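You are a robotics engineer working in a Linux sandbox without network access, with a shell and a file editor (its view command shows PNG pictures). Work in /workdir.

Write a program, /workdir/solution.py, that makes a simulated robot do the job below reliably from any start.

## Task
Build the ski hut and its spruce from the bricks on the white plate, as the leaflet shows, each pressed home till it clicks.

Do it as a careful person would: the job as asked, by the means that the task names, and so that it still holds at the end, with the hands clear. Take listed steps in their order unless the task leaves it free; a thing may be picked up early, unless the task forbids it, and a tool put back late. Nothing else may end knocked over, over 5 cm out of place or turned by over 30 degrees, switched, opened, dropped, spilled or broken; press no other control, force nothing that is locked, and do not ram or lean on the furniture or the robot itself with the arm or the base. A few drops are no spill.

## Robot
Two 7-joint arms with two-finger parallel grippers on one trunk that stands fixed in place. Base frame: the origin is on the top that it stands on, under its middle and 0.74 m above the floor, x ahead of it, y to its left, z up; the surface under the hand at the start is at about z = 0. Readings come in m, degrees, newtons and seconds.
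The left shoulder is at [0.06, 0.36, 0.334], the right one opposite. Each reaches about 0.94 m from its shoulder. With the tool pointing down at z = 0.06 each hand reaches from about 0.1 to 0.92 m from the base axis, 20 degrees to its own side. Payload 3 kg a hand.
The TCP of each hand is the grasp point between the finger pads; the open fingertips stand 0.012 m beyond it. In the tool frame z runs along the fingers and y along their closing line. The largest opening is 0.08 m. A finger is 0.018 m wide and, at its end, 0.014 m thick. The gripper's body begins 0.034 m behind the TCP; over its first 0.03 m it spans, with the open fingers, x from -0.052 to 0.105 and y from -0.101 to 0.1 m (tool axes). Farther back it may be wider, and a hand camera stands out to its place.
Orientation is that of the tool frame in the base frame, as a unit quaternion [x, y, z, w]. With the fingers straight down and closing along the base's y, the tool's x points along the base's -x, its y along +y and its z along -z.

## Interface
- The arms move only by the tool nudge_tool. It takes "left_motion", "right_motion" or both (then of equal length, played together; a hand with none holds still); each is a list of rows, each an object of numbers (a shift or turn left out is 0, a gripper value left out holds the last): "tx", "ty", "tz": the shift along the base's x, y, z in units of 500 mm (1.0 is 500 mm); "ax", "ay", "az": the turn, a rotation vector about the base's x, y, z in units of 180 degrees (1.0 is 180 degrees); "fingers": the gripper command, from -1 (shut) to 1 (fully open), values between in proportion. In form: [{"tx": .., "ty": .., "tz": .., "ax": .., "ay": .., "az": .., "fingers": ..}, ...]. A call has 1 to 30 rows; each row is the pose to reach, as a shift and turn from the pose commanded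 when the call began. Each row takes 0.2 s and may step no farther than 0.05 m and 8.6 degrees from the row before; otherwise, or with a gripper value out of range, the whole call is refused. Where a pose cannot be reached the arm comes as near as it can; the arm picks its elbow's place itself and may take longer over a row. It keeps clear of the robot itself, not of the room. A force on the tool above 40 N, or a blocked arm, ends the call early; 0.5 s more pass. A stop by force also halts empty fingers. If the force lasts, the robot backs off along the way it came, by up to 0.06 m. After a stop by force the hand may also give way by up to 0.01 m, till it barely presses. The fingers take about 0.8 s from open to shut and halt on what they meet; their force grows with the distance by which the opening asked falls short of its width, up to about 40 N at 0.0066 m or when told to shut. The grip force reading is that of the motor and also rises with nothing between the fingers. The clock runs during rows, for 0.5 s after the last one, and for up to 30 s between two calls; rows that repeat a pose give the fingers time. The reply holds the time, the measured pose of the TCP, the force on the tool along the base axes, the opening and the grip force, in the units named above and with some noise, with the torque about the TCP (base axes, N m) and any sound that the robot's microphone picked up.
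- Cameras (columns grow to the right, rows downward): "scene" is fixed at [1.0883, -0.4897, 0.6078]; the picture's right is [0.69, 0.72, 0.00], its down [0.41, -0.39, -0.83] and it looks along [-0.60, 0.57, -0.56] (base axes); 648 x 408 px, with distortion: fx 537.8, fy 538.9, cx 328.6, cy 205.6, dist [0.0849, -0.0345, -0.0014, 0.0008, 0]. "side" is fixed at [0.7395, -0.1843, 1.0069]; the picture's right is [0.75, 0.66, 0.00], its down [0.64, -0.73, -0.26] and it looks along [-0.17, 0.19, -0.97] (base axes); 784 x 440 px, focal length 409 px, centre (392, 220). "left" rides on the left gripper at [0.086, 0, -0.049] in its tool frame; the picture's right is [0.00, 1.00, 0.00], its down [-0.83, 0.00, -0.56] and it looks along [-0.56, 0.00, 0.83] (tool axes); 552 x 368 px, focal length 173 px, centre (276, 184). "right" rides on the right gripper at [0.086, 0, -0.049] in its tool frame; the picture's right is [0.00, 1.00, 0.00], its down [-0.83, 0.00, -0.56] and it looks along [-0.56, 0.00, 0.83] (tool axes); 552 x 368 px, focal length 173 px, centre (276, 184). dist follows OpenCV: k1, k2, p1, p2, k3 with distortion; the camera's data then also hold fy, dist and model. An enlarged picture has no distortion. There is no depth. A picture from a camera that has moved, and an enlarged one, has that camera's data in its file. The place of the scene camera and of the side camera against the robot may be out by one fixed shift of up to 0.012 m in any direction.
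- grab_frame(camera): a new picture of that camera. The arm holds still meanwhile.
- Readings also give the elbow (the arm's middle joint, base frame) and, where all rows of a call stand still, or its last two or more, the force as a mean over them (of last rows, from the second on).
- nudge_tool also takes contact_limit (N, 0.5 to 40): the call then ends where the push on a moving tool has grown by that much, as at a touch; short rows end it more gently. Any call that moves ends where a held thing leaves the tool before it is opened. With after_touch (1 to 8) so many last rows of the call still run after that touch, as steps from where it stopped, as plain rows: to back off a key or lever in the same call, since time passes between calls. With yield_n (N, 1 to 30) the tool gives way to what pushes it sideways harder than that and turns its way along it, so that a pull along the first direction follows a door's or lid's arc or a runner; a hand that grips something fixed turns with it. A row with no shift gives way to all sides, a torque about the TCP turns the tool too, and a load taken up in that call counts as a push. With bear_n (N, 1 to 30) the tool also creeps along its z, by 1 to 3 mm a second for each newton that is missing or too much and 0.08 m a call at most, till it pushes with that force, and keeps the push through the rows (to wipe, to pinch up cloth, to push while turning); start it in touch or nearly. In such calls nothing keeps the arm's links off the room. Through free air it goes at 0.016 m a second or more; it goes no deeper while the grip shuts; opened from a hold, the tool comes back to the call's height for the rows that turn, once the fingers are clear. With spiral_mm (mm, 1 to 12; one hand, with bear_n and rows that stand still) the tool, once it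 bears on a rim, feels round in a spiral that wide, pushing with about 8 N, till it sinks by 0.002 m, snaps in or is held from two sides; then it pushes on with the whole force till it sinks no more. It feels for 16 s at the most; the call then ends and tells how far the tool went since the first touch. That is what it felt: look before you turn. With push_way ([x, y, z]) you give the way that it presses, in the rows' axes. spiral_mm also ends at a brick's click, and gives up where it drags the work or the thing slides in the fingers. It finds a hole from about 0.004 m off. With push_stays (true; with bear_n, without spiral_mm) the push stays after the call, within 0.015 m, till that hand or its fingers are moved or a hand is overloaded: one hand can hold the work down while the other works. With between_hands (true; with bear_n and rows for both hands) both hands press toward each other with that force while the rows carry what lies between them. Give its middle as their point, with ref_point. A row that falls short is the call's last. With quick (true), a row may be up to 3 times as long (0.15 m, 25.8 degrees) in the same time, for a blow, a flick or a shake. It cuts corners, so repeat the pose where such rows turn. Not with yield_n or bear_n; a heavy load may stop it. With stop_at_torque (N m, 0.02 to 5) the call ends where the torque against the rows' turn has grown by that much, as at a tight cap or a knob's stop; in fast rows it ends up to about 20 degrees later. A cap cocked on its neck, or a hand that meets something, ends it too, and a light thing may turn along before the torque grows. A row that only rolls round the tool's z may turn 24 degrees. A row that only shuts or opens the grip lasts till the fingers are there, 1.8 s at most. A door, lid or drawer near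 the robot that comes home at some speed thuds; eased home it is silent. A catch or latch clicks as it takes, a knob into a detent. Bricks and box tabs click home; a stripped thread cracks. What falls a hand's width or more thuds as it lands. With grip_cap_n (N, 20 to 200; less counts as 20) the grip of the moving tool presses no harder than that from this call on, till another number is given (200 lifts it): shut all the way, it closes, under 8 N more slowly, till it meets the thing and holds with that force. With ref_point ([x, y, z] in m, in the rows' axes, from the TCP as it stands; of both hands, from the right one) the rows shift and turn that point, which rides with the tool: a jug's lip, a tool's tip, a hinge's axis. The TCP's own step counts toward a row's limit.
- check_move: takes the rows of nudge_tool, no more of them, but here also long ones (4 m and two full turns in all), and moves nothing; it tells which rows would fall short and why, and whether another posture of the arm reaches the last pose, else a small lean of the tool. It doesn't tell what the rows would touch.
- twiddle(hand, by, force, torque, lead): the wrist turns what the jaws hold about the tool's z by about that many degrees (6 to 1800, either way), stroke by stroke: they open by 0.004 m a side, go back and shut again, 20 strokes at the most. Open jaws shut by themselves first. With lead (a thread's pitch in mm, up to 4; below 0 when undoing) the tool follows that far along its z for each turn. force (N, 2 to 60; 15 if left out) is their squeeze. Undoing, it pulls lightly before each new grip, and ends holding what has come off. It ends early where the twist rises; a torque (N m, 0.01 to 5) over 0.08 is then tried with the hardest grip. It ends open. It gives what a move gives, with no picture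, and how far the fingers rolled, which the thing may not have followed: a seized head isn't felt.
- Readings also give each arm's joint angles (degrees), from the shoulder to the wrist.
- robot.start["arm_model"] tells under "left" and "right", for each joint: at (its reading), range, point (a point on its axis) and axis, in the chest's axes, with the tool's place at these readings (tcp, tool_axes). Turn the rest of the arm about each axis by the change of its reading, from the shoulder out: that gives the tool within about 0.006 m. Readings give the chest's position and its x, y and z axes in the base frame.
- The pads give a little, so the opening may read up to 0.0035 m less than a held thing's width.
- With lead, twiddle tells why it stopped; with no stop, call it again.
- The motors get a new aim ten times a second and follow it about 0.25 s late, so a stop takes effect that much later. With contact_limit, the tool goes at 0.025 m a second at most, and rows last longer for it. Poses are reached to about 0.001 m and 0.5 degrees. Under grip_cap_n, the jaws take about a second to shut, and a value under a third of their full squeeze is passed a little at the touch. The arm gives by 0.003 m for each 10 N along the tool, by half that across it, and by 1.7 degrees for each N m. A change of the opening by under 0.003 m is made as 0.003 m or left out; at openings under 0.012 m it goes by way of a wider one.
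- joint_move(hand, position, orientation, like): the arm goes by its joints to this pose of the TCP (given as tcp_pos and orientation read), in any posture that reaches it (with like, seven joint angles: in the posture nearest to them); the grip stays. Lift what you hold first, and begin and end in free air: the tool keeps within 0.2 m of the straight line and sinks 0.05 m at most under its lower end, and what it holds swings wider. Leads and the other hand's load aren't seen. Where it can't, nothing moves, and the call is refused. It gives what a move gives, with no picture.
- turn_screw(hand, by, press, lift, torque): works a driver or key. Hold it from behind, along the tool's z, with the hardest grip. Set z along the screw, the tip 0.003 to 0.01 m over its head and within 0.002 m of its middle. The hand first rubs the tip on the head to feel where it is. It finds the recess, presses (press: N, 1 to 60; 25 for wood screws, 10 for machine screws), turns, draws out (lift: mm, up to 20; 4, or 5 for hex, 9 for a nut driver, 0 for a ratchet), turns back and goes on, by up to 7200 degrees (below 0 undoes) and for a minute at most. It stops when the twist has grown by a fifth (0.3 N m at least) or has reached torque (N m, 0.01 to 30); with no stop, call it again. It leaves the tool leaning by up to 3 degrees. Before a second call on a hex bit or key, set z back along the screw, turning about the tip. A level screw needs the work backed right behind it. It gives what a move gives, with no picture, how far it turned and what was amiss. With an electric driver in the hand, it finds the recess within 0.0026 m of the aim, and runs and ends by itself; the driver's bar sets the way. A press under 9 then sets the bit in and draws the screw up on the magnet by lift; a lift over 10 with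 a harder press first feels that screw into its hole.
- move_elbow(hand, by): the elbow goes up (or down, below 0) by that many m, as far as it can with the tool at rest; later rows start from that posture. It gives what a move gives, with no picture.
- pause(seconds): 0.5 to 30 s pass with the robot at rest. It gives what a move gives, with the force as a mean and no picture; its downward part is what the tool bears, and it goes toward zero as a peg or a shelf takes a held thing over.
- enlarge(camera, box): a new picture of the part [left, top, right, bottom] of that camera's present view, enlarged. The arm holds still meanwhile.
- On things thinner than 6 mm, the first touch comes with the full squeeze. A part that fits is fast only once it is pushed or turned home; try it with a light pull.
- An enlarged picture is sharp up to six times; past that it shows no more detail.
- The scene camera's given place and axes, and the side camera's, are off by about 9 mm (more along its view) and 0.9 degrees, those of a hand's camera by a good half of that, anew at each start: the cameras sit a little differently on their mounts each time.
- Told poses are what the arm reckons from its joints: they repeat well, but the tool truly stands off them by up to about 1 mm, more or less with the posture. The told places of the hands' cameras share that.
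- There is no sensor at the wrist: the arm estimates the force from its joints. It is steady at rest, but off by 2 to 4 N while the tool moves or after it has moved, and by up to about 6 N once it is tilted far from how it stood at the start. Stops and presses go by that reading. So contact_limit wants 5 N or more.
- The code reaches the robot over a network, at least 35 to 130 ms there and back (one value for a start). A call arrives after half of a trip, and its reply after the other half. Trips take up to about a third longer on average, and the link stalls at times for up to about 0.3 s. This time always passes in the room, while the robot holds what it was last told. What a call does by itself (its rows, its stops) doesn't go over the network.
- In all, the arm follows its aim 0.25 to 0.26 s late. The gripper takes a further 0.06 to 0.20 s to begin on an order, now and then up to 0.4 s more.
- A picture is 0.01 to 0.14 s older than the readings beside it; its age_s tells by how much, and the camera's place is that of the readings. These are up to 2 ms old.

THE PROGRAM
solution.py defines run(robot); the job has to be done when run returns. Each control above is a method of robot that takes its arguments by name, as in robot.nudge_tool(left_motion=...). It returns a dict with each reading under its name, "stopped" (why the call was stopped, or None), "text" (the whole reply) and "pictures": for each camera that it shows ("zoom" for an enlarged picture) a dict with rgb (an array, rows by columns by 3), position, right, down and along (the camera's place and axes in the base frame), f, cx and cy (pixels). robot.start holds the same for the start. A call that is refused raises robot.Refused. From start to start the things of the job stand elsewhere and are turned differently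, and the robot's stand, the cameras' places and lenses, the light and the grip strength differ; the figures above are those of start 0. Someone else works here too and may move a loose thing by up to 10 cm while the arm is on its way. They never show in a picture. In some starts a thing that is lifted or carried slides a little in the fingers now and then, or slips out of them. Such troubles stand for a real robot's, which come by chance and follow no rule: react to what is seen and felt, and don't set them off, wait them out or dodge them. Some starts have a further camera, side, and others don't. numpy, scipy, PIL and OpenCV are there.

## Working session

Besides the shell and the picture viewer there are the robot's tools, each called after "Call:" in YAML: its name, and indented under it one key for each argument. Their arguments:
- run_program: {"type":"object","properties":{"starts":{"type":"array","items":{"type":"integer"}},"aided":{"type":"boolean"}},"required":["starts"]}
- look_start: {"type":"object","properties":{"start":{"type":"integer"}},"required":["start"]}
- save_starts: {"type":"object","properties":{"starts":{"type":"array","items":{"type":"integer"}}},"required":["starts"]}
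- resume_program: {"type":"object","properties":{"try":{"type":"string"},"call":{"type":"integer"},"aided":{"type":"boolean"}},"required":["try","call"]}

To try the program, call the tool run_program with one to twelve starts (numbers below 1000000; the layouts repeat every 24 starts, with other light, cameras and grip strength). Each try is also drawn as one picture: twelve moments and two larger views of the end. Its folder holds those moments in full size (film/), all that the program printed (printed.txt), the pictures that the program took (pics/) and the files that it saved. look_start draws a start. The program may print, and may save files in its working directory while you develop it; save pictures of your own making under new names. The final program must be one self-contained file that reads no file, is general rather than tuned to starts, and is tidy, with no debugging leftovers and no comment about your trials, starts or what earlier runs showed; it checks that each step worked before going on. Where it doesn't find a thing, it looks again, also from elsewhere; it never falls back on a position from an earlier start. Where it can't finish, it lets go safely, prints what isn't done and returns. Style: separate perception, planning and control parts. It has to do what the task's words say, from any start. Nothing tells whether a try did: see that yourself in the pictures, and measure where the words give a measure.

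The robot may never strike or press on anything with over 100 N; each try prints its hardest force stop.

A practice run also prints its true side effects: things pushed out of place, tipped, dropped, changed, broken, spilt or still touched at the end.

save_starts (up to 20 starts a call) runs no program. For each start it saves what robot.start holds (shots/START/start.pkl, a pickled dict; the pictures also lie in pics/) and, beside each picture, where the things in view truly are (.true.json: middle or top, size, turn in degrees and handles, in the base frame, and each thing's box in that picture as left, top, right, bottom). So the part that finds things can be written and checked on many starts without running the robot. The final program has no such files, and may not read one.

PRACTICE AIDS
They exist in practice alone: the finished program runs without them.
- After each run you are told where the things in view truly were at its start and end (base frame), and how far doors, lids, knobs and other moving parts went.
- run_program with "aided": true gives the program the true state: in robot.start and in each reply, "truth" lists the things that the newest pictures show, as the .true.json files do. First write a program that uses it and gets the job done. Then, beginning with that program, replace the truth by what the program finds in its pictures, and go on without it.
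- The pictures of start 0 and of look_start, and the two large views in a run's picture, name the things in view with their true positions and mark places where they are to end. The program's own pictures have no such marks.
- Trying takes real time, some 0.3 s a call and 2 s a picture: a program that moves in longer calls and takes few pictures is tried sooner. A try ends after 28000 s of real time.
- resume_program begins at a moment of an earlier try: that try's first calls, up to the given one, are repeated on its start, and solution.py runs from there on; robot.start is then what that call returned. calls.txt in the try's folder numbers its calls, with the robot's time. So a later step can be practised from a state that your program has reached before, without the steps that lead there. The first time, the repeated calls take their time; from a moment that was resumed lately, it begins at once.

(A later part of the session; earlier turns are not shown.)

```bash
cd /workdir && cat runs/010_start18/notes.txt | tail -80 && wc -l src/*.py && cat exp_tail.py && cat dev_log.py
```

```text
  25.1 v7 calibrate 2 (-0.35 -1.49 3.82 | 0.18 0.22 0.07) (516.70 3.67 0.00 | 0.00 0.00 -177.68) misfit 0.04
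  30.3 v7 travel right [0.502 0.031 0.09 ] -150 q [32, 29, 9, 118, -8, 34, -163] want [41, 28, 0, 118, 0, 33, -169]
  30.3 v8 locate white base plate 1 (514.91 2.92 1.49 | -0.06 0.00 -177.79) q 0.84
  30.3 v8 calibrate 3 (-0.20 -2.91 4.65 | 0.15 0.25 -0.05) (515.63 3.06 0.00 | 0.00 0.00 -177.65) misfit 0.05
  33.7 v8 travel right [ 0.491 -0.01   0.09 ] 120 q [48, 24, -9, 126, 7, 30, -86] want [39, 24, 0, 126, 0, 30, -81]
  33.7 v9 locate white base plate 1 (515.44 3.51 -0.21 | 0.01 0.14 -177.48) q 0.86
  33.7 v9 calibrate 4 (-0.47 -3.30 4.47 | 0.07 0.29 -0.04) (515.72 3.31 0.00 | 0.00 0.00 -177.56) misfit 0.11
  37.0 v9 travel right [ 0.532 -0.021  0.09 ] 30 q [61, 30, -24, 119, 22, 35, -9] want [36, 27, 0, 120, 0, 32, 6]
  37.0 v10 locate white base plate 1 (515.04 4.30 0.14 | 0.15 0.15 -177.48) q 0.79
  37.0 v10 calibrate 5 (-1.15 -3.26 4.74 | 0.06 0.40 -0.15) (515.56 3.72 0.00 | 0.00 0.00 -177.42) misfit 0.25
  42.0 v10 travel right [0.543 0.02  0.09 ] -60 q [52, 32, -13, 112, 12, 37, 91] want [38, 32, 0, 113, 0, 36, 98]
  42.0 v11 locate white base plate 1 (515.76 3.78 0.09 | 0.09 -0.02 -177.41) q 0.90
  42.0 v11 calibrate 6 (-1.22 -3.30 4.72 | 0.06 0.41 -0.13) (515.61 3.74 0.00 | 0.00 0.00 -177.42) misfit 0.25
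  45.3 v11 travel right [ 0.62 -0.06  0.38] 25 q [29, 30, -2, 66, 2, 103, 2] want [28, 31, 0, 65, 1, 104, 3]
  45.3 v13 identify [ 0.482 -0.109] grey 2x2 (482.96 -107.24 0.00 | 0.00 0.00 1.71) q 0.78 cpu 0.3
  45.3 v14 identify [ 0.492 -0.189] green slope (492.90 -188.14 0.00 | 0.00 0.00 115.60) q 0.87 cpu 0.3
  45.3 v15 identify [0.5   0.124] brown 2x2 (501.36 124.53 0.00 | 0.00 0.00 85.89) q 0.81 cpu 0.3
  45.3 v16 identify [ 0.757 -0.049] white flat 2x2 (759.78 -48.12 0.00 | 0.00 0.00 70.44) q 0.61 cpu 0.3
  45.3 v17 identify [ 0.35  -0.034] yellow 2x2 (351.94 -33.41 0.00 | 0.00 0.00 86.28) q 0.79 cpu 0.3
  45.3 v18 identify [0.815 0.129] red slope (815.41 128.80 0.00 | 0.00 0.00 -24.95) q 0.77 cpu 0.3
  45.3 v19 identify [0.39  0.134] green slope (385.13 135.07 0.00 | 0.00 0.00 -120.54) q 0.83 cpu 0.3
  45.3 v20 identify [0.327 0.159] red slope (322.64 161.97 0.00 | 0.00 0.00 -18.60) q 0.63 cpu 0.3
  45.3 v21 identify [0.237 0.209] brown 2x4 (240.10 211.31 0.00 | 0.00 0.00 27.70) q 0.89 cpu 0.3
  45.3 v22 identify [0.722 0.106] green 2x4 (715.47 116.00 0.00 | 0.00 0.00 126.20) q 0.85 cpu 0.3
  45.3 v23 identify [0.655 0.034] brown 2x4 (640.95 29.03 0.00 | 0.00 0.00 12.34) q 0.88 cpu 0.3
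  45.3 v24 identify [ 0.912 -0.594] None  q 0.00 cpu 0.3
  53.5 v24 travel right [ 0.25 -0.1   0.38] 90 q [47, -32, 11, 140, -6, 88, -34] want [60, -31, 0, 140, -10, 89, -28]
  53.5 v26 identify [ 0.196 -0.221] red slope (198.08 -220.46 0.00 | 0.00 0.00 -5.74) q 0.86 cpu 0.3
  53.5 v27 identify [0.166 0.049] green 2x2 (166.79 46.69 0.00 | 0.00 0.00 82.95) q 0.86 cpu 0.3
  53.5 v28 identify [ 0.191 -0.078] red slope (191.65 -77.87 0.00 | 0.00 0.00 10.48) q 0.84 cpu 0.3
  53.5 v29 identify [ 0.639 -0.053] brown round (637.17 -53.13 0.00 | 0.00 0.00 -4.14) q 0.74 cpu 0.3
  53.5 v30 identify [ 0.646 -0.143] brown 2x4 (665.66 -137.40 0.00 | 0.00 0.00 13.44) q 0.88 cpu 0.3
  59.1 v30 travel right [ 0.4  -0.48  0.42] 0 q [7, -39, -21, 139, -13, 78, -7] want [-19, -36, 0, 140, 0, 76, -19]
  59.1 v30 calibrate 2 (0.02 1.17 -1.40 | 0.03 0.10 0.08) (516.16 3.44 0.00 | 0.00 0.00 -177.59) misfit 0.05
  67.8 v30 travel left [ 0.49  -0.011  0.09 ] 120 q [43, 26, -2, 123, 2, 32, -201] want [41, 26, 0, 123, 0, 31, -199]
  67.8 v31 locate white base plate 1 (516.24 1.02 -2.19 | -0.32 -0.11 -177.58) q 0.82
  67.8 v31 calibrate 3 (-0.66 4.06 -2.44 | 0.27 0.11 0.10) (516.22 2.36 0.00 | 0.00 0.00 -177.59) misfit 0.05
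  71.2 v31 travel left [0.501 0.03  0.09 ] -150 q [58, 25, -20, 126, 16, 31, -124] want [37, 24, 0, 127, 0, 29, -113]
  71.2 v32 locate white base plate 1 (516.88 2.87 0.26 | 0.14 -0.17 -177.79) q 0.77
  71.2 v32 calibrate 4 (-1.26 4.71 -1.95 | 0.38 0.20 0.08) (516.24 2.88 0.00 | 0.00 0.00 -177.66) misfit 0.14
  76.0 v32 travel left [0.542 0.019 0.09 ] -60 q [54, 30, -18, 118, 15, 35, -35] want [35, 28, 0, 118, 0, 33, -25]
  76.0 v33 locate white base plate 1 (515.72 3.06 -0.03 | 0.18 0.14 -177.60) q 0.85
  76.0 v33 calibrate 5 (-1.16 4.99 -1.73 | 0.42 0.19 0.09) (516.03 2.86 0.00 | 0.00 0.00 -177.67) misfit 0.23
  81.6 v33 travel left [0.49  0.019 0.09 ] 60 q [58, 25, -18, 127, 15, 30, 89] want [38, 23, 0, 127, 0, 29, 98]
  81.6 v34 locate white base plate 1 (516.37 3.02 0.16 | 0.07 0.04 -177.62) q 0.86
  81.6 v34 calibrate 6 (-1.14 4.88 -1.75 | 0.41 0.19 0.09) (516.10 2.89 0.00 | 0.00 0.00 -177.66) misfit 0.18
  85.6 v34 travel left [0.62 0.06 0.38] -25 q [34, 31, -9, 65, 5, 104, 1] want [28, 31, 0, 65, 1, 104, 3]
  85.6 v36 identify [ 0.191 -0.424] None  q 0.00 cpu 0.2
  88.7 v36 travel left [0.25 0.1  0.38] -90 q [54, -31, 6, 140, -8, 88, -31] want [60, -31, 0, 140, -10, 89, -28]
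  88.7 v38 identify [ 0.641 -0.056] brown round (637.20 -54.29 0.00 | 0.00 0.00 85.71) q 0.62 cpu 0.3
  88.7 v39 identify [0.648 0.029] brown 2x4 (642.68 26.91 0.00 | 0.00 0.00 11.99) q 0.83 cpu 0.3
  88.7 v39 leaflet (517.50 232.50 0.00 | 0.00 0.00 -1.00) 0.38
  88.7 v39 bins [('(1010.00 342.00 57.50 | 0.00 0.00 0.00)', [0.113, 0.077, 0.058])]
  88.7 v39 PLAN brown 2x4 [0.643 0.027] left seat 0 grasp (-0.00 0.00 18.00 | 180.00 0.00 180.00)   room 16 1 cpu 0.3
  98.5 v39 travel left [0.643 0.027 0.078] 12 q [39, 41, -11, 98, 11, 42, 35] want [30, 41, 0, 98, 0, 41, 42]
  98.5 v40 locate brown 2x4 1 (641.99 28.17 -1.31 | -0.01 -0.10 12.26) q 0.83
 103.0 v40 fingers 0 0.031 25.7 (641.00 28.50 16.30 | 179.89 0.01 -167.83)
 106.2 v40 travel left [0.483 0.018 0.059] 2 q [49, 28, -9, 127, 9, 25, 35] want [39, 27, 0, 128, 0, 25, 41]
 106.2 v41 locate white base plate 1 (516.41 3.25 -0.17 | -0.03 -0.08 2.46) q 0.78
 106.2 v41   held brown 2x4 (-1.82 0.06 17.03 | 179.90 0.15 -180.00) q 0.65 off seat (2.01 -0.56 35.75 | -0.22 -0.38 -0.17)
 108.7 v42 locate white base plate 1 (516.33 3.12 -0.03 | 0.04 -0.01 2.34) q 0.81
 108.7 v42   held brown 2x4 (-1.60 -0.15 16.70 | 179.93 0.57 -179.90) q 0.75 off seat (-0.57 -0.03 7.22 | 0.05 -0.34 -0.14)
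 109.8 v43 locate white base plate 1 (516.41 2.74 -0.10 | 0.03 -0.03 2.37) q 0.81
 109.8 v43   held brown 2x4 (-1.64 -0.41 16.40 | 179.87 0.61 -179.88) q 0.76 off seat (0.40 -0.32 6.20 | -0.01 -0.38 0.26)
 110.8 v44 locate white base plate 1 (516.36 2.91 -0.27 | 0.03 -0.01 2.35) q 0.82
 110.8 v44   held brown 2x4 (-1.62 -0.17 16.62 | 179.86 0.50 -179.87) q 0.75 off seat (0.28 -0.33 6.13 | 0.11 0.18 0.28)
 111.8 v45 locate white base plate 1 (516.39 2.96 -0.32 | 0.06 -0.01 2.36) q 0.80
 111.8 v45   held brown 2x4 (-1.57 -0.07 16.83 | 179.90 0.52 -179.80) q 0.74 off seat (-0.59 0.04 6.17 | 0.14 0.17 -0.27)
 112.9 v46 locate white base plate 1 (516.44 2.98 0.03 | -0.01 -0.03 2.37) q 0.79
 112.9 v46   held brown 2x4 (-1.54 -0.41 16.70 | 179.91 0.62 -179.88) q 0.75 off seat (0.30 -0.21 5.96 | -0.42 -0.16 -0.20)
 114.9 v46 press [ 0.   0.  -3.5] [ 0.6  0.  -1.5] [0.5 2.  3.2] False None
 115.9 v46 press [-0.6  0.  -5.5] [ 1.1 -0.2 -2. ] [1.9 1.4 5.8] False None
 116.9 v46 press [-1.7  0.2 -7.5] [ 0.5  0.1 -2.9] [2.2 1.1 9.7] False None
 117.9 v46 press [-2.2  0.1 -9.5] [ 0.5  0.  -3. ] [ 1.2  4.5 14.7] False None
 118.9 v46 press [ -2.7   0.1 -11.5] [ 0.4  0.  -3.1] [ 1.9  4.7 18.6] False None
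 120.0 v46 press [ -3.1   0.1 -13.5] [ 0.4  0.  -3.3] [ 1.1  5.4 21. ] False None
 121.0 v46 press [ -3.5   0.1 -15.5] [ 0.4  0.1 -5.3] [ 0.   6.7 23.5] False None
 122.0 v46 press [ -3.9   0.  -17.5] [ 0.4  0.1 -5.4] [ 1.7  6.4 25. ] False None
 123.0 v46 press [ -4.3  -0.1 -19.5] [ 0.4  0.1 -5.4] [ 0.3 10.2 30.5] False None
 124.0 v46 press [ -4.7  -0.2 -21.5] [ 0.4  0.1 -5.4] [-1.7 11.4 35.4] False None
  121 src/a_head.py
  165 src/b_parts.py
  258 src/c1_view.py
  124 src/c2_room.py
  149 src/c3_bricks.py
  142 src/d_kin.py
  348 src/e_plan.py
   67 src/f_site.py
   99 src/g_arm.py
  152 src/h_job.py
  163 src/i_build.py
 1788 total
def run(robot):
    b=Builder(robot)
    try: b.build()
    except Exception: print(traceback.format_exc()[-500:])
    print('built',len(b.site.built));finish()
# ---- development logging (not part of the final program)
import pickle,time,traceback
LOG={'views':[],'fits':[],'notes':[]};T0=time.time();CUR={}
def ps(T):
    r=Rotation.from_matrix(T[:3,:3]).as_euler('xyz',degrees=True)
    return '(%.2f %.2f %.2f | %.2f %.2f %.2f)'%(*(T[:3,3]*1000),*r)
def say(*a):
    LOG['notes'].append('%6.1f v%d '%(CUR['link'].reading['time_s'] if 'link' in CUR else 0,len(LOG['views'])-1)+' '.join(str(x) for x in a))
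_view0=Arm._view
def _view1(self,picture):
    v=_view0(self,picture);v.index=len(LOG['views']);CUR['link']=self.link
    LOG['views'].append(dict(side=self.side,jpg=cv2.imencode('.jpg',v.rgb,[1,97,cv2.IMWRITE_JPEG_SAMPLING_FACTOR,cv2.IMWRITE_JPEG_SAMPLING_FACTOR_444])[1],camera=v.camera.copy(),told=camera_pose(picture),focal=v.focal,centre=v.centre,tool=self.tool,opening=self.opening,t=self.link.reading['time_s'],truth=self.link.reading.get('truth')))
    return v
Arm._view=_view1
def mdl(m): return [(b.shape.name,b.colour,b.pose.copy()) if isinstance(b,Brick) else ('box',b.half,b.pose) for b in m]
_locate0=locate
def locate(view,model,guess,*a,**k):
    f=_locate0(view,model,guess,*a,**k)
    LOG['fits'].append(dict(view=view.index,model=mdl(model),guess=guess.copy(),pose=f.pose.copy(),q=f.quality))
    say('locate',model[0],len(model),ps(f.pose),'q %.2f'%f.quality);return f
_identify0=identify
def identify(view,spot,*a,**k):
    t=time.process_time();b,q=_identify0(view,spot,*a,**k)
    LOG['fits'].append(dict(view=view.index,spot=spot.copy(),model=mdl([Brick(b.shape,b.colour,np.eye(4))]) if b else None,pose=b.pose.copy() if b else None,q=q))
    say('identify',np.round(spot[:2],3),b,ps(b.pose) if b else '','q %.2f cpu %.1f'%(q,time.process_time()-t));return b,q
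_cal0=calibrate
def calibrate(s,p):
    r=_cal0(s,p);say('calibrate',len(s),ps(r[0]),ps(r[1]),'misfit %.2f'%(r[2]*1000));return r
_fl0=find_leaflet
def find_leaflet(v):
    r=_fl0(v);say('leaflet',ps(r[0]),round(r[1],2));return r
_fb0=find_bins
def find_bins(*a):
    r=_fb0(*a);say('bins',[(ps(b.pose),np.round(b.half,3).tolist()) for b in r]);return r
_tr0=Crew.travel
def _tr1(self,arm,target,*a,**k):
    CUR['link']=self.link;CUR['site']=self.site
    try: return _tr0(self,arm,target,*a,**k)
    finally: say('travel',arm.side,np.round(target[:3,3],3),round(heading_of(target)/DEG),'q',np.round(arm.read('joint angles')).astype(int).tolist(),'want',np.round(arm.chain.solve(target)[0][0]/DEG).astype(int).tolist())
Crew.travel=_tr1
def finish():
    s=CUR.get('site')
    if s: LOG['site']=dict(plate=s.plate,loose=mdl(s.loose),furniture=mdl(s.furniture),built=[SEATS.index(b) for b in s.built])
    pickle.dump(LOG,open('log.pkl','wb'));open('notes.txt','w').write('\n'.join(LOG['notes'])+'\n')
    print('real %.0f s, cpu %.0f s, %d views'%(time.time()-T0,time.process_time(),len(LOG['views'])))
_sl0=Builder.sight_load
def _sl1(self,arm,load,seat,r):
    global refine
    r0=refine;got=[]
    def r1(view,model,*a,**k):
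        f=r0(view,model,*a,**k)
        if len(model)==1 and model[0].shape is load.shape and not got:
            got.append(f);LOG['fits'].append(dict(view=view.index,model=mdl(model),pose=f.pose.copy(),q=f.quality,screens=mdl(self.site.assembly())))
        return f
    refine=r1
    try: _sl0(self,arm,load,seat,r)
    finally:
        refine=r0
        say('  held',load,ps(load.pose),'q %.2f'%(got[0].quality if got else -1),'off seat',ps(invert(self.site.plate@seat.pose)@arm.tool@load.pose))
Builder.sight_load=_sl1
_nt0=Planner.next_transfer
def _nt1(self,seats):
    t=time.process_time();T=_nt0(self,seats)
    if T:
        g=T.take.grasp
        say('PLAN',T.brick,np.round(T.brick.pose[:2,3],3),T.take.side,'seat %s'%SEATS.index(T.seat) if T.seat else 'relay to %s'%np.round(T.put.frame[:2,3],2),'grasp',ps(g.tool),'hover' if g.hover else '','askew' if g.askew else '','room %.0f %.0f'%(T.take.room*1e3,T.put.room*1e3),'cpu %.1f'%(time.process_time()-t))
    return T
Planner.next_transfer=_nt1
_sf0=Arm.set_fingers
def _sf1(self,o):
    _sf0(self,o);say('fingers',round(o,4),self.opening,self.read('grasp_force'),ps(self.tool))
Arm.set_fingers=_sf1
```

```bash
cd /workdir && cat src/a_head.py src/b_parts.py src/i_build.py
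```

```text
"""Builds the ski hut and its spruce on the white plate, brick by brick, as the leaflet shows.

Perception fits wire models of the bricks to the hand cameras' pictures, planning chooses arms,
grasps and paths that keep clear of the room, and control carries them out and checks each step.
Lengths are in metres, angles in radians; poses are 4x4 matrices in the base frame.
"""
import copy
import itertools
import math
from dataclasses import dataclass

import cv2
import numpy as np
from scipy import ndimage
from scipy.optimize import least_squares
from scipy.spatial.transform import Rotation

MM = 0.001
DEG = math.pi / 180


# ======================================================================================
# Geometry
# ======================================================================================

def pose(position=(0, 0, 0), rotvec=(0, 0, 0)):
    matrix = np.eye(4)
    matrix[:3, :3] = cv2.Rodrigues(np.array(rotvec, float))[0]
    matrix[:3, 3] = position
    return matrix


def flat_pose(x, y, yaw, z=0.0):
    return pose((x, y, z), (0, 0, yaw))


def invert(matrix):
    result = np.eye(4)
    result[:3, :3] = matrix[:3, :3].T
    result[:3, 3] = -matrix[:3, :3].T @ matrix[:3, 3]
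    return result


def apply(matrix, points):
    return np.asarray(points, float) @ matrix[:3, :3].T + matrix[:3, 3]


def rotvec_of(matrix):
    return Rotation.from_matrix(matrix[..., :3, :3]).as_rotvec()


def yaw_of(matrix):
    return math.atan2(matrix[1, 0], matrix[0, 0])


def gap(a, b):
    """Distance and angle between two poses."""
    return np.linalg.norm(a[:3, 3] - b[:3, 3]), np.linalg.norm(rotvec_of(invert(a) @ b))


def shifted(matrix, shift):
    return pose(shift) @ matrix


def raised(matrix, height):
    return shifted(matrix, (0, 0, height))


def unit(vectors):
    vectors = np.asarray(vectors, float)
    return vectors / np.maximum(np.linalg.norm(vectors, axis=-1, keepdims=True), 1e-12)


def grid(*axes):
    return np.stack(np.meshgrid(*axes, indexing="ij"), -1).reshape(-1, len(axes))


FINGERS_DOWN = pose(rotvec=(0, math.pi, 0))


@dataclass
class Box:
    """A block given by the pose of its middle and its half sizes."""
    pose: np.ndarray
    half: np.ndarray

    @classmethod
    def between(cls, low, high, frame=np.eye(4)):
        low, high = np.array(low, float), np.array(high, float)
        return cls(frame @ pose((low + high) / 2), (high - low) / 2)

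    def moved(self, frame):
        return Box(frame @ self.pose, self.half)

    def distance(self, points):
        """Signed distance of the points from the block."""
        excess = np.abs((points - self.pose[:3, 3]) @ self.pose[:3, :3]) - self.half
        return np.linalg.norm(np.maximum(excess, 0), axis=-1) + np.minimum(excess.max(-1), 0)

    def hides(self, eye, points):
        """Whether the block lies between the eye and each of the points."""
        start = (eye - self.pose[:3, 3]) @ self.pose[:3, :3]
        way = (points - eye) @ self.pose[:3, :3]
        way = np.where(np.abs(way) < 1e-12, 1e-12, way)
        a, b = (-self.half - start) / way, (self.half - start) / way
        enter, leave = np.minimum(a, b).max(-1), np.maximum(a, b).min(-1)
        return (enter < leave) & (enter < 1) & (leave > 0)

    def corners(self):
        return apply(self.pose, grid(*[(-h, h) for h in self.half]))


class Post(Box):
    """The upright cylinder that fills a block."""

    def distance(self, points):
        local = points - self.pose[:3, 3]
        excess = np.stack([np.hypot(local[..., 0], local[..., 1]), np.abs(local[..., 2])], -1) - self.half[1:]
        return np.linalg.norm(np.maximum(excess, 0), axis=-1) + np.minimum(excess.max(-1), 0)


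# ======================================================================================
# The bricks and the leaflet's steps
# ======================================================================================

PITCH = 16 * MM
BRICK_HEIGHT, PLATE_HEIGHT, LIP_HEIGHT = 19.2 * MM, 6.4 * MM, 6.4 * MM
STUD_HEIGHT, STUD_RADIUS, STUD_BORE = 4.2 * MM, 4.7 * MM, 3.0 * MM
PLAY = 0.1 * MM             # by how much a brick's wall stands inside its grid cell
SKIN = 0.25 * MM            # how deep a line of sight must cut into a solid to be blocked


class Shape:
    """A kind of brick. Its frame sits in the middle of its underside; a slope falls toward +x."""

    def __init__(self, name, length, width, height, turns):
        self.name, self.height, self.turns = name, height, turns
        self.half = np.array([length, width]) * PITCH / 2 - PLAY
        self.block = Box.between((*-self.half, 0), (*self.half, height))
        self.bulk = Box.between((*-self.half, 0), (*self.half, height + STUD_HEIGHT))
        self.studs = grid((np.arange(length) - (length - 1) / 2) * PITCH,
                          (np.arange(width) - (width - 1) / 2) * PITCH, [height])
        x, y = self.half
        profile = [(-x, 0), (x, 0), (x, height), (-x, height)]
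        if name == "slope":
            profile[2:3] = [(x, LIP_HEIGHT), (0, height)]
            self.studs = self.studs[self.studs[:, 0] < 0]
        sides = list(zip(profile, profile[1:] + profile[:1]))
        self.edges = [((a, s, b), (c, s, d)) for (a, b), (c, d) in sides for s in (-y, y)]
        self.edges += [((a, -y, b), (a, y, b)) for a, b in profile]
        normals = [unit((d - b, 0, a - c)) for (a, b), (c, d) in sides] + [(0, 1, 0), (0, -1, 0)]
        if name == "round":
            rim = np.arange(24) * 15 * DEG
            normals = [(math.cos(a), math.sin(a), 0) for a in rim] + [(0, 0, 1), (0, 0, -1)]
            self.corners = np.array([(x * math.cos(a), x * math.sin(a), z) for a in rim for z in (0, height)])
            self.edges = []
        else:
            self.corners = np.array([(a, s, b) for a, b in profile for s in (-y, y)])
        self.normals = np.array(normals, float)
        self.offsets = (self.corners @ self.normals.T).max(0)
        self.crown = self._crown()

    def _crown(self):
        """Points all over the upper side, studs included: what a hand from above would meet."""
        points = grid(*[np.linspace(-h, h, 2 * round(h / (6 * MM)) + 1) for h in self.half], [self.height])
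        if self.name == "slope":
            points[:, 2] -= np.maximum(points[:, 0], 0) / self.half[0] * (self.height - LIP_HEIGHT)
        if self.name == "round":
            points[:, :2] /= np.maximum(1, np.linalg.norm(points[:, :2], axis=1, keepdims=True) / self.half[0])
        rim = np.array([(1, 0, 0), (0, 1, 0), (-1, 0, 0), (0, -1, 0)]) * STUD_RADIUS + (0, 0, STUD_HEIGHT)
        return np.concatenate([points, (self.studs[:, None] + rim).reshape(-1, 3)])

    def alike(self, frame):
        """The poses in which a brick of this shape looks as it does in `frame`."""
        return [frame @ flat_pose(0, 0, 2 * math.pi * k / self.turns) for k in range(self.turns)]

    def wire(self, eye, spacing):
        """Points on the edges as seen from the eye, their directions, and which are on studs."""
        pieces = [line(a, b, spacing) for a, b in self.edges]
        if self.name == "round":
            pieces += [circle((0, 0, z), self.half[0], spacing) for z in (0, self.height)]
            pieces += flanks((0, 0, 0), self.half[0], self.height, eye, spacing)
        on_body = sum(len(points) for points, _ in pieces)
        rings = [circle((0, 0, z), radius, spacing) for z, radius in
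                 ((STUD_HEIGHT, STUD_RADIUS), (STUD_HEIGHT, STUD_BORE), (0, STUD_RADIUS))]
        for stud in self.studs:
            pieces += [(points + stud, ways) for points, ways in rings]
            pieces += flanks(stud, STUD_RADIUS, STUD_HEIGHT, eye, spacing)
        points, ways = (np.concatenate(column) for column in zip(*pieces))
        return points, ways, np.arange(len(points)) >= on_body

    def hides(self, eye, points):
        """Whether the body or a stud lies between the eye and each point (all in the brick's frame)."""
        way = points - eye
        hidden = np.zeros(len(points), bool)
        near = np.flatnonzero(self.bulk.hides(eye, points))
        way = way[near]
        rate = way @ self.normals.T
        rate = np.where(np.abs(rate) < 1e-12, 1e-12, rate)
        cut = (self.offsets - SKIN - self.normals @ eye) / rate
        enter, leave = np.where(rate < 0, cut, 0).max(1), np.where(rate > 0, cut, 1).min(1)
        blocked = enter < leave
        rise = np.where(np.abs(way[:, 2]) < 1e-12, 1e-12, way[:, 2])
        cuts = (self.height + np.array([[0], [STUD_HEIGHT - SKIN]]) - eye[2]) / rise
        first, last = np.maximum(cuts.min(0), 0), np.minimum(cuts.max(0), 1)
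        towards = self.studs[:, :2] - eye[:2]
        square = np.maximum((way[:, :2] ** 2).sum(1), 1e-12)[:, None]
        along = way[:, :2] @ towards.T
        closest = np.clip(along / square, first[:, None], last[:, None])
        miss = (towards ** 2).sum(1) - 2 * closest * along + closest ** 2 * square
        hidden[near] = blocked | ((first < last) & (miss < (STUD_RADIUS - SKIN) ** 2).any(1))
        return hidden


def line(a, b, spacing):
    a, b = np.array(a, float), np.array(b, float)
    count = max(1, round(np.linalg.norm(b - a) / spacing))
    return a + ((np.arange(count) + 0.5) / count)[:, None] * (b - a), np.tile(unit(b - a), (count, 1))


def circle(centre, radius, spacing):
    count = 4 * max(1, round(math.pi * radius / spacing / 2))
    angles = (np.arange(count) + 0.5) * 2 * math.pi / count
    cos, sin, zero = np.cos(angles), np.sin(angles), np.zeros(count)
    return centre + radius * np.stack([cos, sin, zero], 1), np.stack([-sin, cos, zero], 1)


def flanks(foot, radius, height, eye, spacing):
    """The two outline edges of an upright cylinder."""
    dx, dy = eye[0] - foot[0], eye[1] - foot[1]
    spread = math.acos(min(1.0, radius / max(math.hypot(dx, dy), 1e-9)))
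    feet = [np.add(foot, (radius * math.cos(a), radius * math.sin(a), 0))
            for a in (math.atan2(dy, dx) - spread, math.atan2(dy, dx) + spread)]
    return [line(a, a + (0, 0, height), spacing) for a in feet]


BASE = Shape("base plate", 8, 6, PLATE_HEIGHT, turns=2)
LONG = Shape("2x4", 4, 2, BRICK_HEIGHT, turns=2)
SQUARE = Shape("2x2", 2, 2, BRICK_HEIGHT, turns=4)
SLOPE = Shape("slope", 2, 2, BRICK_HEIGHT, turns=1)
ROUND = Shape("round", 2, 2, BRICK_HEIGHT, turns=4)
FLAT = Shape("flat 2x2", 2, 2, PLATE_HEIGHT, turns=4)
SHAPES = (LONG, SQUARE, SLOPE, ROUND, FLAT)


@dataclass(eq=False)
class Brick:
    shape: Shape
    colour: str
    pose: np.ndarray

    def __str__(self):
        return f"{self.colour} {self.shape.name}"

    def like(self, other):
        return self.shape is other.shape and self.colour == other.colour

    def moved(self, frame):
        return Brick(self.shape, self.colour, frame @ self.pose)

    @property
    def bulk(self):
        return self.shape.bulk.moved(self.pose)


def seat(shape, colour, x, y, layer, turn=0):
    """A brick at its place on the plate: x and y in studs from the plate's middle, turn in degrees."""
    return Brick(shape, colour, flat_pose(x * PITCH, y * PITCH, turn * DEG, PLATE_HEIGHT + layer * BRICK_HEIGHT))


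STEPS = {                   # by the leaflet's numbers; step 1 is the plate itself
    2: [seat(LONG, "brown", -2, 1, 0)],
    3: [seat(SQUARE, "brown", -3, -1, 0), seat(SQUARE, "yellow", -1, -1, 0)],
    4: [seat(LONG, "brown", -3, 0, 1, 90), seat(LONG, "brown", -1, 0, 1, 90)],
    5: [seat(SLOPE, "red", -3, 1, 2, 180), seat(SLOPE, "red", -1, 1, 2)],
    6: [seat(SLOPE, "red", -3, -1, 2, 180), seat(SLOPE, "red", -1, -1, 2)],
    7: [seat(FLAT, "white", -2, -1, 3), seat(SQUARE, "grey", -2, 1, 3)],
    8: [seat(ROUND, "brown", 3, 0, 0)],
    9: [seat(LONG, "green", 3, 0, 1, 90)],
    10: [seat(SLOPE, "green", 3, -1, 2, -90), seat(SLOPE, "green", 3, 1, 2, 90)],
    11: [seat(SQUARE, "green", 3, 0, 3)],
}
SEATS = [brick for step in STEPS.values() for brick in step]
PLATE = Brick(BASE, "white", np.eye(4))


# ======================================================================================
# Control: building
# ======================================================================================

IN_HAND = np.array([5 * MM, 1 * MM, 1 * MM, 0.4 * DEG, 2 * DEG, 0.6 * DEG])     # a held brick's freedom in the tool frame
PRESS_LIMIT = 33.0


def alone(brick):
    return [Brick(brick.shape, brick.colour, np.eye(4))]


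def upright(frame):
    return flat_pose(*frame[:2, 3], yaw_of(frame), frame[2, 3])


def clear_side(seat, built):
    """The way, in the plate's frame, that leads from the seat away from the bricks beside it."""
    middle, way = apply(seat.pose, (0, 0, seat.shape.height / 2)), np.zeros(3)
    for axis, sign in itertools.product((0, 1), (-1, 1)):
        outward = sign * seat.pose[:3, axis]
        if any(other.bulk.distance(middle + outward * (seat.shape.half[axis] + 2 * MM)) <= 0 for other in built):
            way -= outward
    return way


class Builder:
    def __init__(self, robot):
        self.crew = Crew(robot)
        self.site, self.surveyor, self.planner = self.crew.site, Surveyor(self.crew), Planner(self.crew.site)

    def build(self):
        self.crew.get_ready()
        self.surveyor.survey()
        self.site.plate = min(BASE.alike(self.site.plate), key=self.planner.trouble_with)
        self.go_on()

    def go_on(self):
        for seats in STEPS.values():
            while any(seat not in self.site.built for seat in seats):
                self.advance([seat for seat in seats if seat not in self.site.built])
        self.crew.park()

    def advance(self, seats):
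        transfer = self.planner.next_transfer(seats)
        if transfer is None:
            raise Hindered(f"no way is found to bring the {seats[0]} to its place")
        arm = self.crew.use(transfer.take.side)
        load = self.pick(arm, transfer.brick, transfer.take)
        if transfer.seat:
            self.place(arm, load, transfer.seat, transfer.put)
        else:
            self.set_down(arm, load, transfer.put)

    # ---- on the table

    def pick(self, arm, brick, take):
        """Takes the brick up and gives it as it sits in the tool frame."""
        self.crew.travel(arm, take.entry, take.grasp.opening(PICK_SLACK))
        fit = locate(arm.look_at(brick.bulk.pose[:3, 3], 0.05), alone(brick), take.frame, 0.008, 6 * DEG, self.site.assembly())
        if fit.quality < TRUSTED:
            raise Hindered(f"the {brick} isn't where it was")
        take.frame = upright(fit.pose)
        arm.go(shifted(take.tool, 0.5 * (take.entry - take.tool)[:3, 3]))
        arm.go(take.tool, contact_limit=9)
        arm.set_fingers(0)
        if arm.opening < 0.02:
            raise Hindered(f"the fingers have missed the {brick}")
        self.site.loose.remove(brick)
        load = Brick(brick.shape, brick.colour, invert(arm.tool) @ take.frame)
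        load.pose[1, 3] = 0
        arm.go(take.entry)
        return load

    def set_down(self, arm, load, put):
        self.crew.travel(arm, put.entry, load=load)
        tool = put.tool
        lowest = apply(tool @ load.pose, load.shape.corners)[:, 2].min()
        arm.go(raised(tool, 0.012 - lowest))
        arm.send([((0, 0, -0.004 * k), (0, 0, 0)) for k in (1, 2, 3)], contact_limit=7)
        arm.set_fingers(put.grasp.opening(PICK_SLACK))
        spot = apply(arm.tool, load.pose[:3, 3])
        arm.go(put.entry)
        brick, _ = identify(arm.look_at(spot, 0.06), spot, self.site.assembly(), [load.shape])
        if brick is None:
            raise Hindered(f"the {load} isn't seen where it was set down")
        self.site.note(brick)

    # ---- on the plate

    def sight_load(self, arm, load, seat, radius):
        """Measures the held brick and the plate in one picture."""
        site, held = self.site, load.moved(arm.tool)
        view = arm.look_at((held.bulk.pose[:3, 3] + apply(site.plate, seat.pose[:3, 3])) / 2, radius)
        fit = refine(view, alone(load), held.pose, site.assembly(), IN_HAND, axes=arm.tool[:3, :3])
        if fit.quality < TRUSTED:
            raise Hindered(f"the {load} has moved in the fingers")
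        load.pose = invert(arm.tool) @ fit.pose
        fit = locate(view, site.model(), site.plate, 5 * MM, 1 * DEG, [load.moved(arm.tool)])
        if fit.quality < TRUSTED - 0.1:
            raise Hindered("the plate isn't where it was")
        site.plate = upright(fit.pose)

    def place(self, arm, load, seat, put):
        site = self.site
        away = clear_side(seat, site.built)

        def aim(height, aside):
            return site.plate @ shifted(seat.pose, away * aside + (0, 0, height)) @ invert(load.pose)

        overview = raised(put.entry, max(0, site.safe_height() - put.entry[2, 3]))
        self.crew.travel(arm, overview, load=load)
        self.sight_load(arm, load, seat, 0.06 + 0.6 * gap(overview, put.tool)[0])
        height = put.grasp.hover or STUD_HEIGHT + 2 * MM
        arm.go(aim(BRICK_HEIGHT + STUD_HEIGHT + 4 * MM, 2 * MM))
        arm.go(aim(height, 2 * MM), contact_limit=9)
        for _ in range(5):
            self.sight_load(arm, load, seat, 0.055)
            miss = apply(aim(height, 0.1 * MM) @ load.pose, load.shape.corners) - apply(arm.tool @ load.pose, load.shape.corners)
            if np.abs(miss[:, :2]).max() < 0.3 * MM and np.abs(miss[:, 2]).max() < 0.6 * MM:
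                break
            arm.go(aim(height, 0.1 * MM))
        if put.grasp.hover:
            self.release_and_press(arm, load, seat, put)
        elif not self.press(arm, height - STUD_HEIGHT):
            raise Hindered(f"the {load} hasn't clicked")
        else:
            arm.set_fingers(put.grasp.opening(RELEASE_SLACK))
        site.built.append(seat)
        arm.go(raised(arm.tool, SEAT_RISE))

    def release_and_press(self, arm, load, seat, put):
        """Lets the brick down onto the studs, where the fingers can't follow, and presses it home from above."""
        site = self.site
        arm.set_fingers(put.grasp.opening(RELEASE_SLACK))
        arm.go(raised(arm.tool, 0.02))
        resting = site.plate @ raised(seat.pose, STUD_HEIGHT)
        view = arm.look_at(resting[:3, 3], 0.055)
        fit = locate(view, alone(load), resting, 5 * MM, 6 * DEG, site.assembly())
        site.plate = upright(locate(view, site.model(), site.plate, 5 * MM, 1 * DEG, [Brick(load.shape, "", fit.pose)]).pose)
        say("rests", ps(invert(site.plate @ seat.pose) @ fit.pose))
        top = apply(fit.pose, load.shape.studs.mean(0)) + (0, 0, STUD_HEIGHT + TIP + 2 * MM)
        arm.set_fingers(0)
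        arm.go(tool_pose(top, heading_of(arm.tool)))
        if not self.press(arm, 2 * MM):
            raise Hindered(f"the {load} hasn't clicked")

    def press(self, arm, free):
        """Pushes straight down, `free` of the way through air, till a click is heard; then takes the push off."""
        start, idle = arm.tool[:3, 3], arm.read("wrist_force")[2]
        ordered, step, clicked = np.zeros(3), free + 1.5 * MM, False
        while not clicked and arm.read("wrist_force")[2] - idle < PRESS_LIMIT and -ordered[2] < free + 0.022:
            shift = np.append((start - arm.tool[:3, 3])[:2], -step)
            reply = arm.send([(shift * k / 2, (0, 0, 0)) for k in (1, 2)])
            ordered = arm.tool[:3, 3] - start if reply["stopped"] else ordered + shift
            clicked, step = "click" in reply["text"], 2 * MM
            say("press", np.round(ordered * 1e3, 1), np.round((arm.tool[:3, 3] - start) * 1e3, 1), arm.read("wrist_force"), clicked, reply["stopped"])
            if reply["stopped"]:
                break
        arm.send([(arm.tool[:3, 3] - start - ordered, (0, 0, 0))])
        return clicked
```

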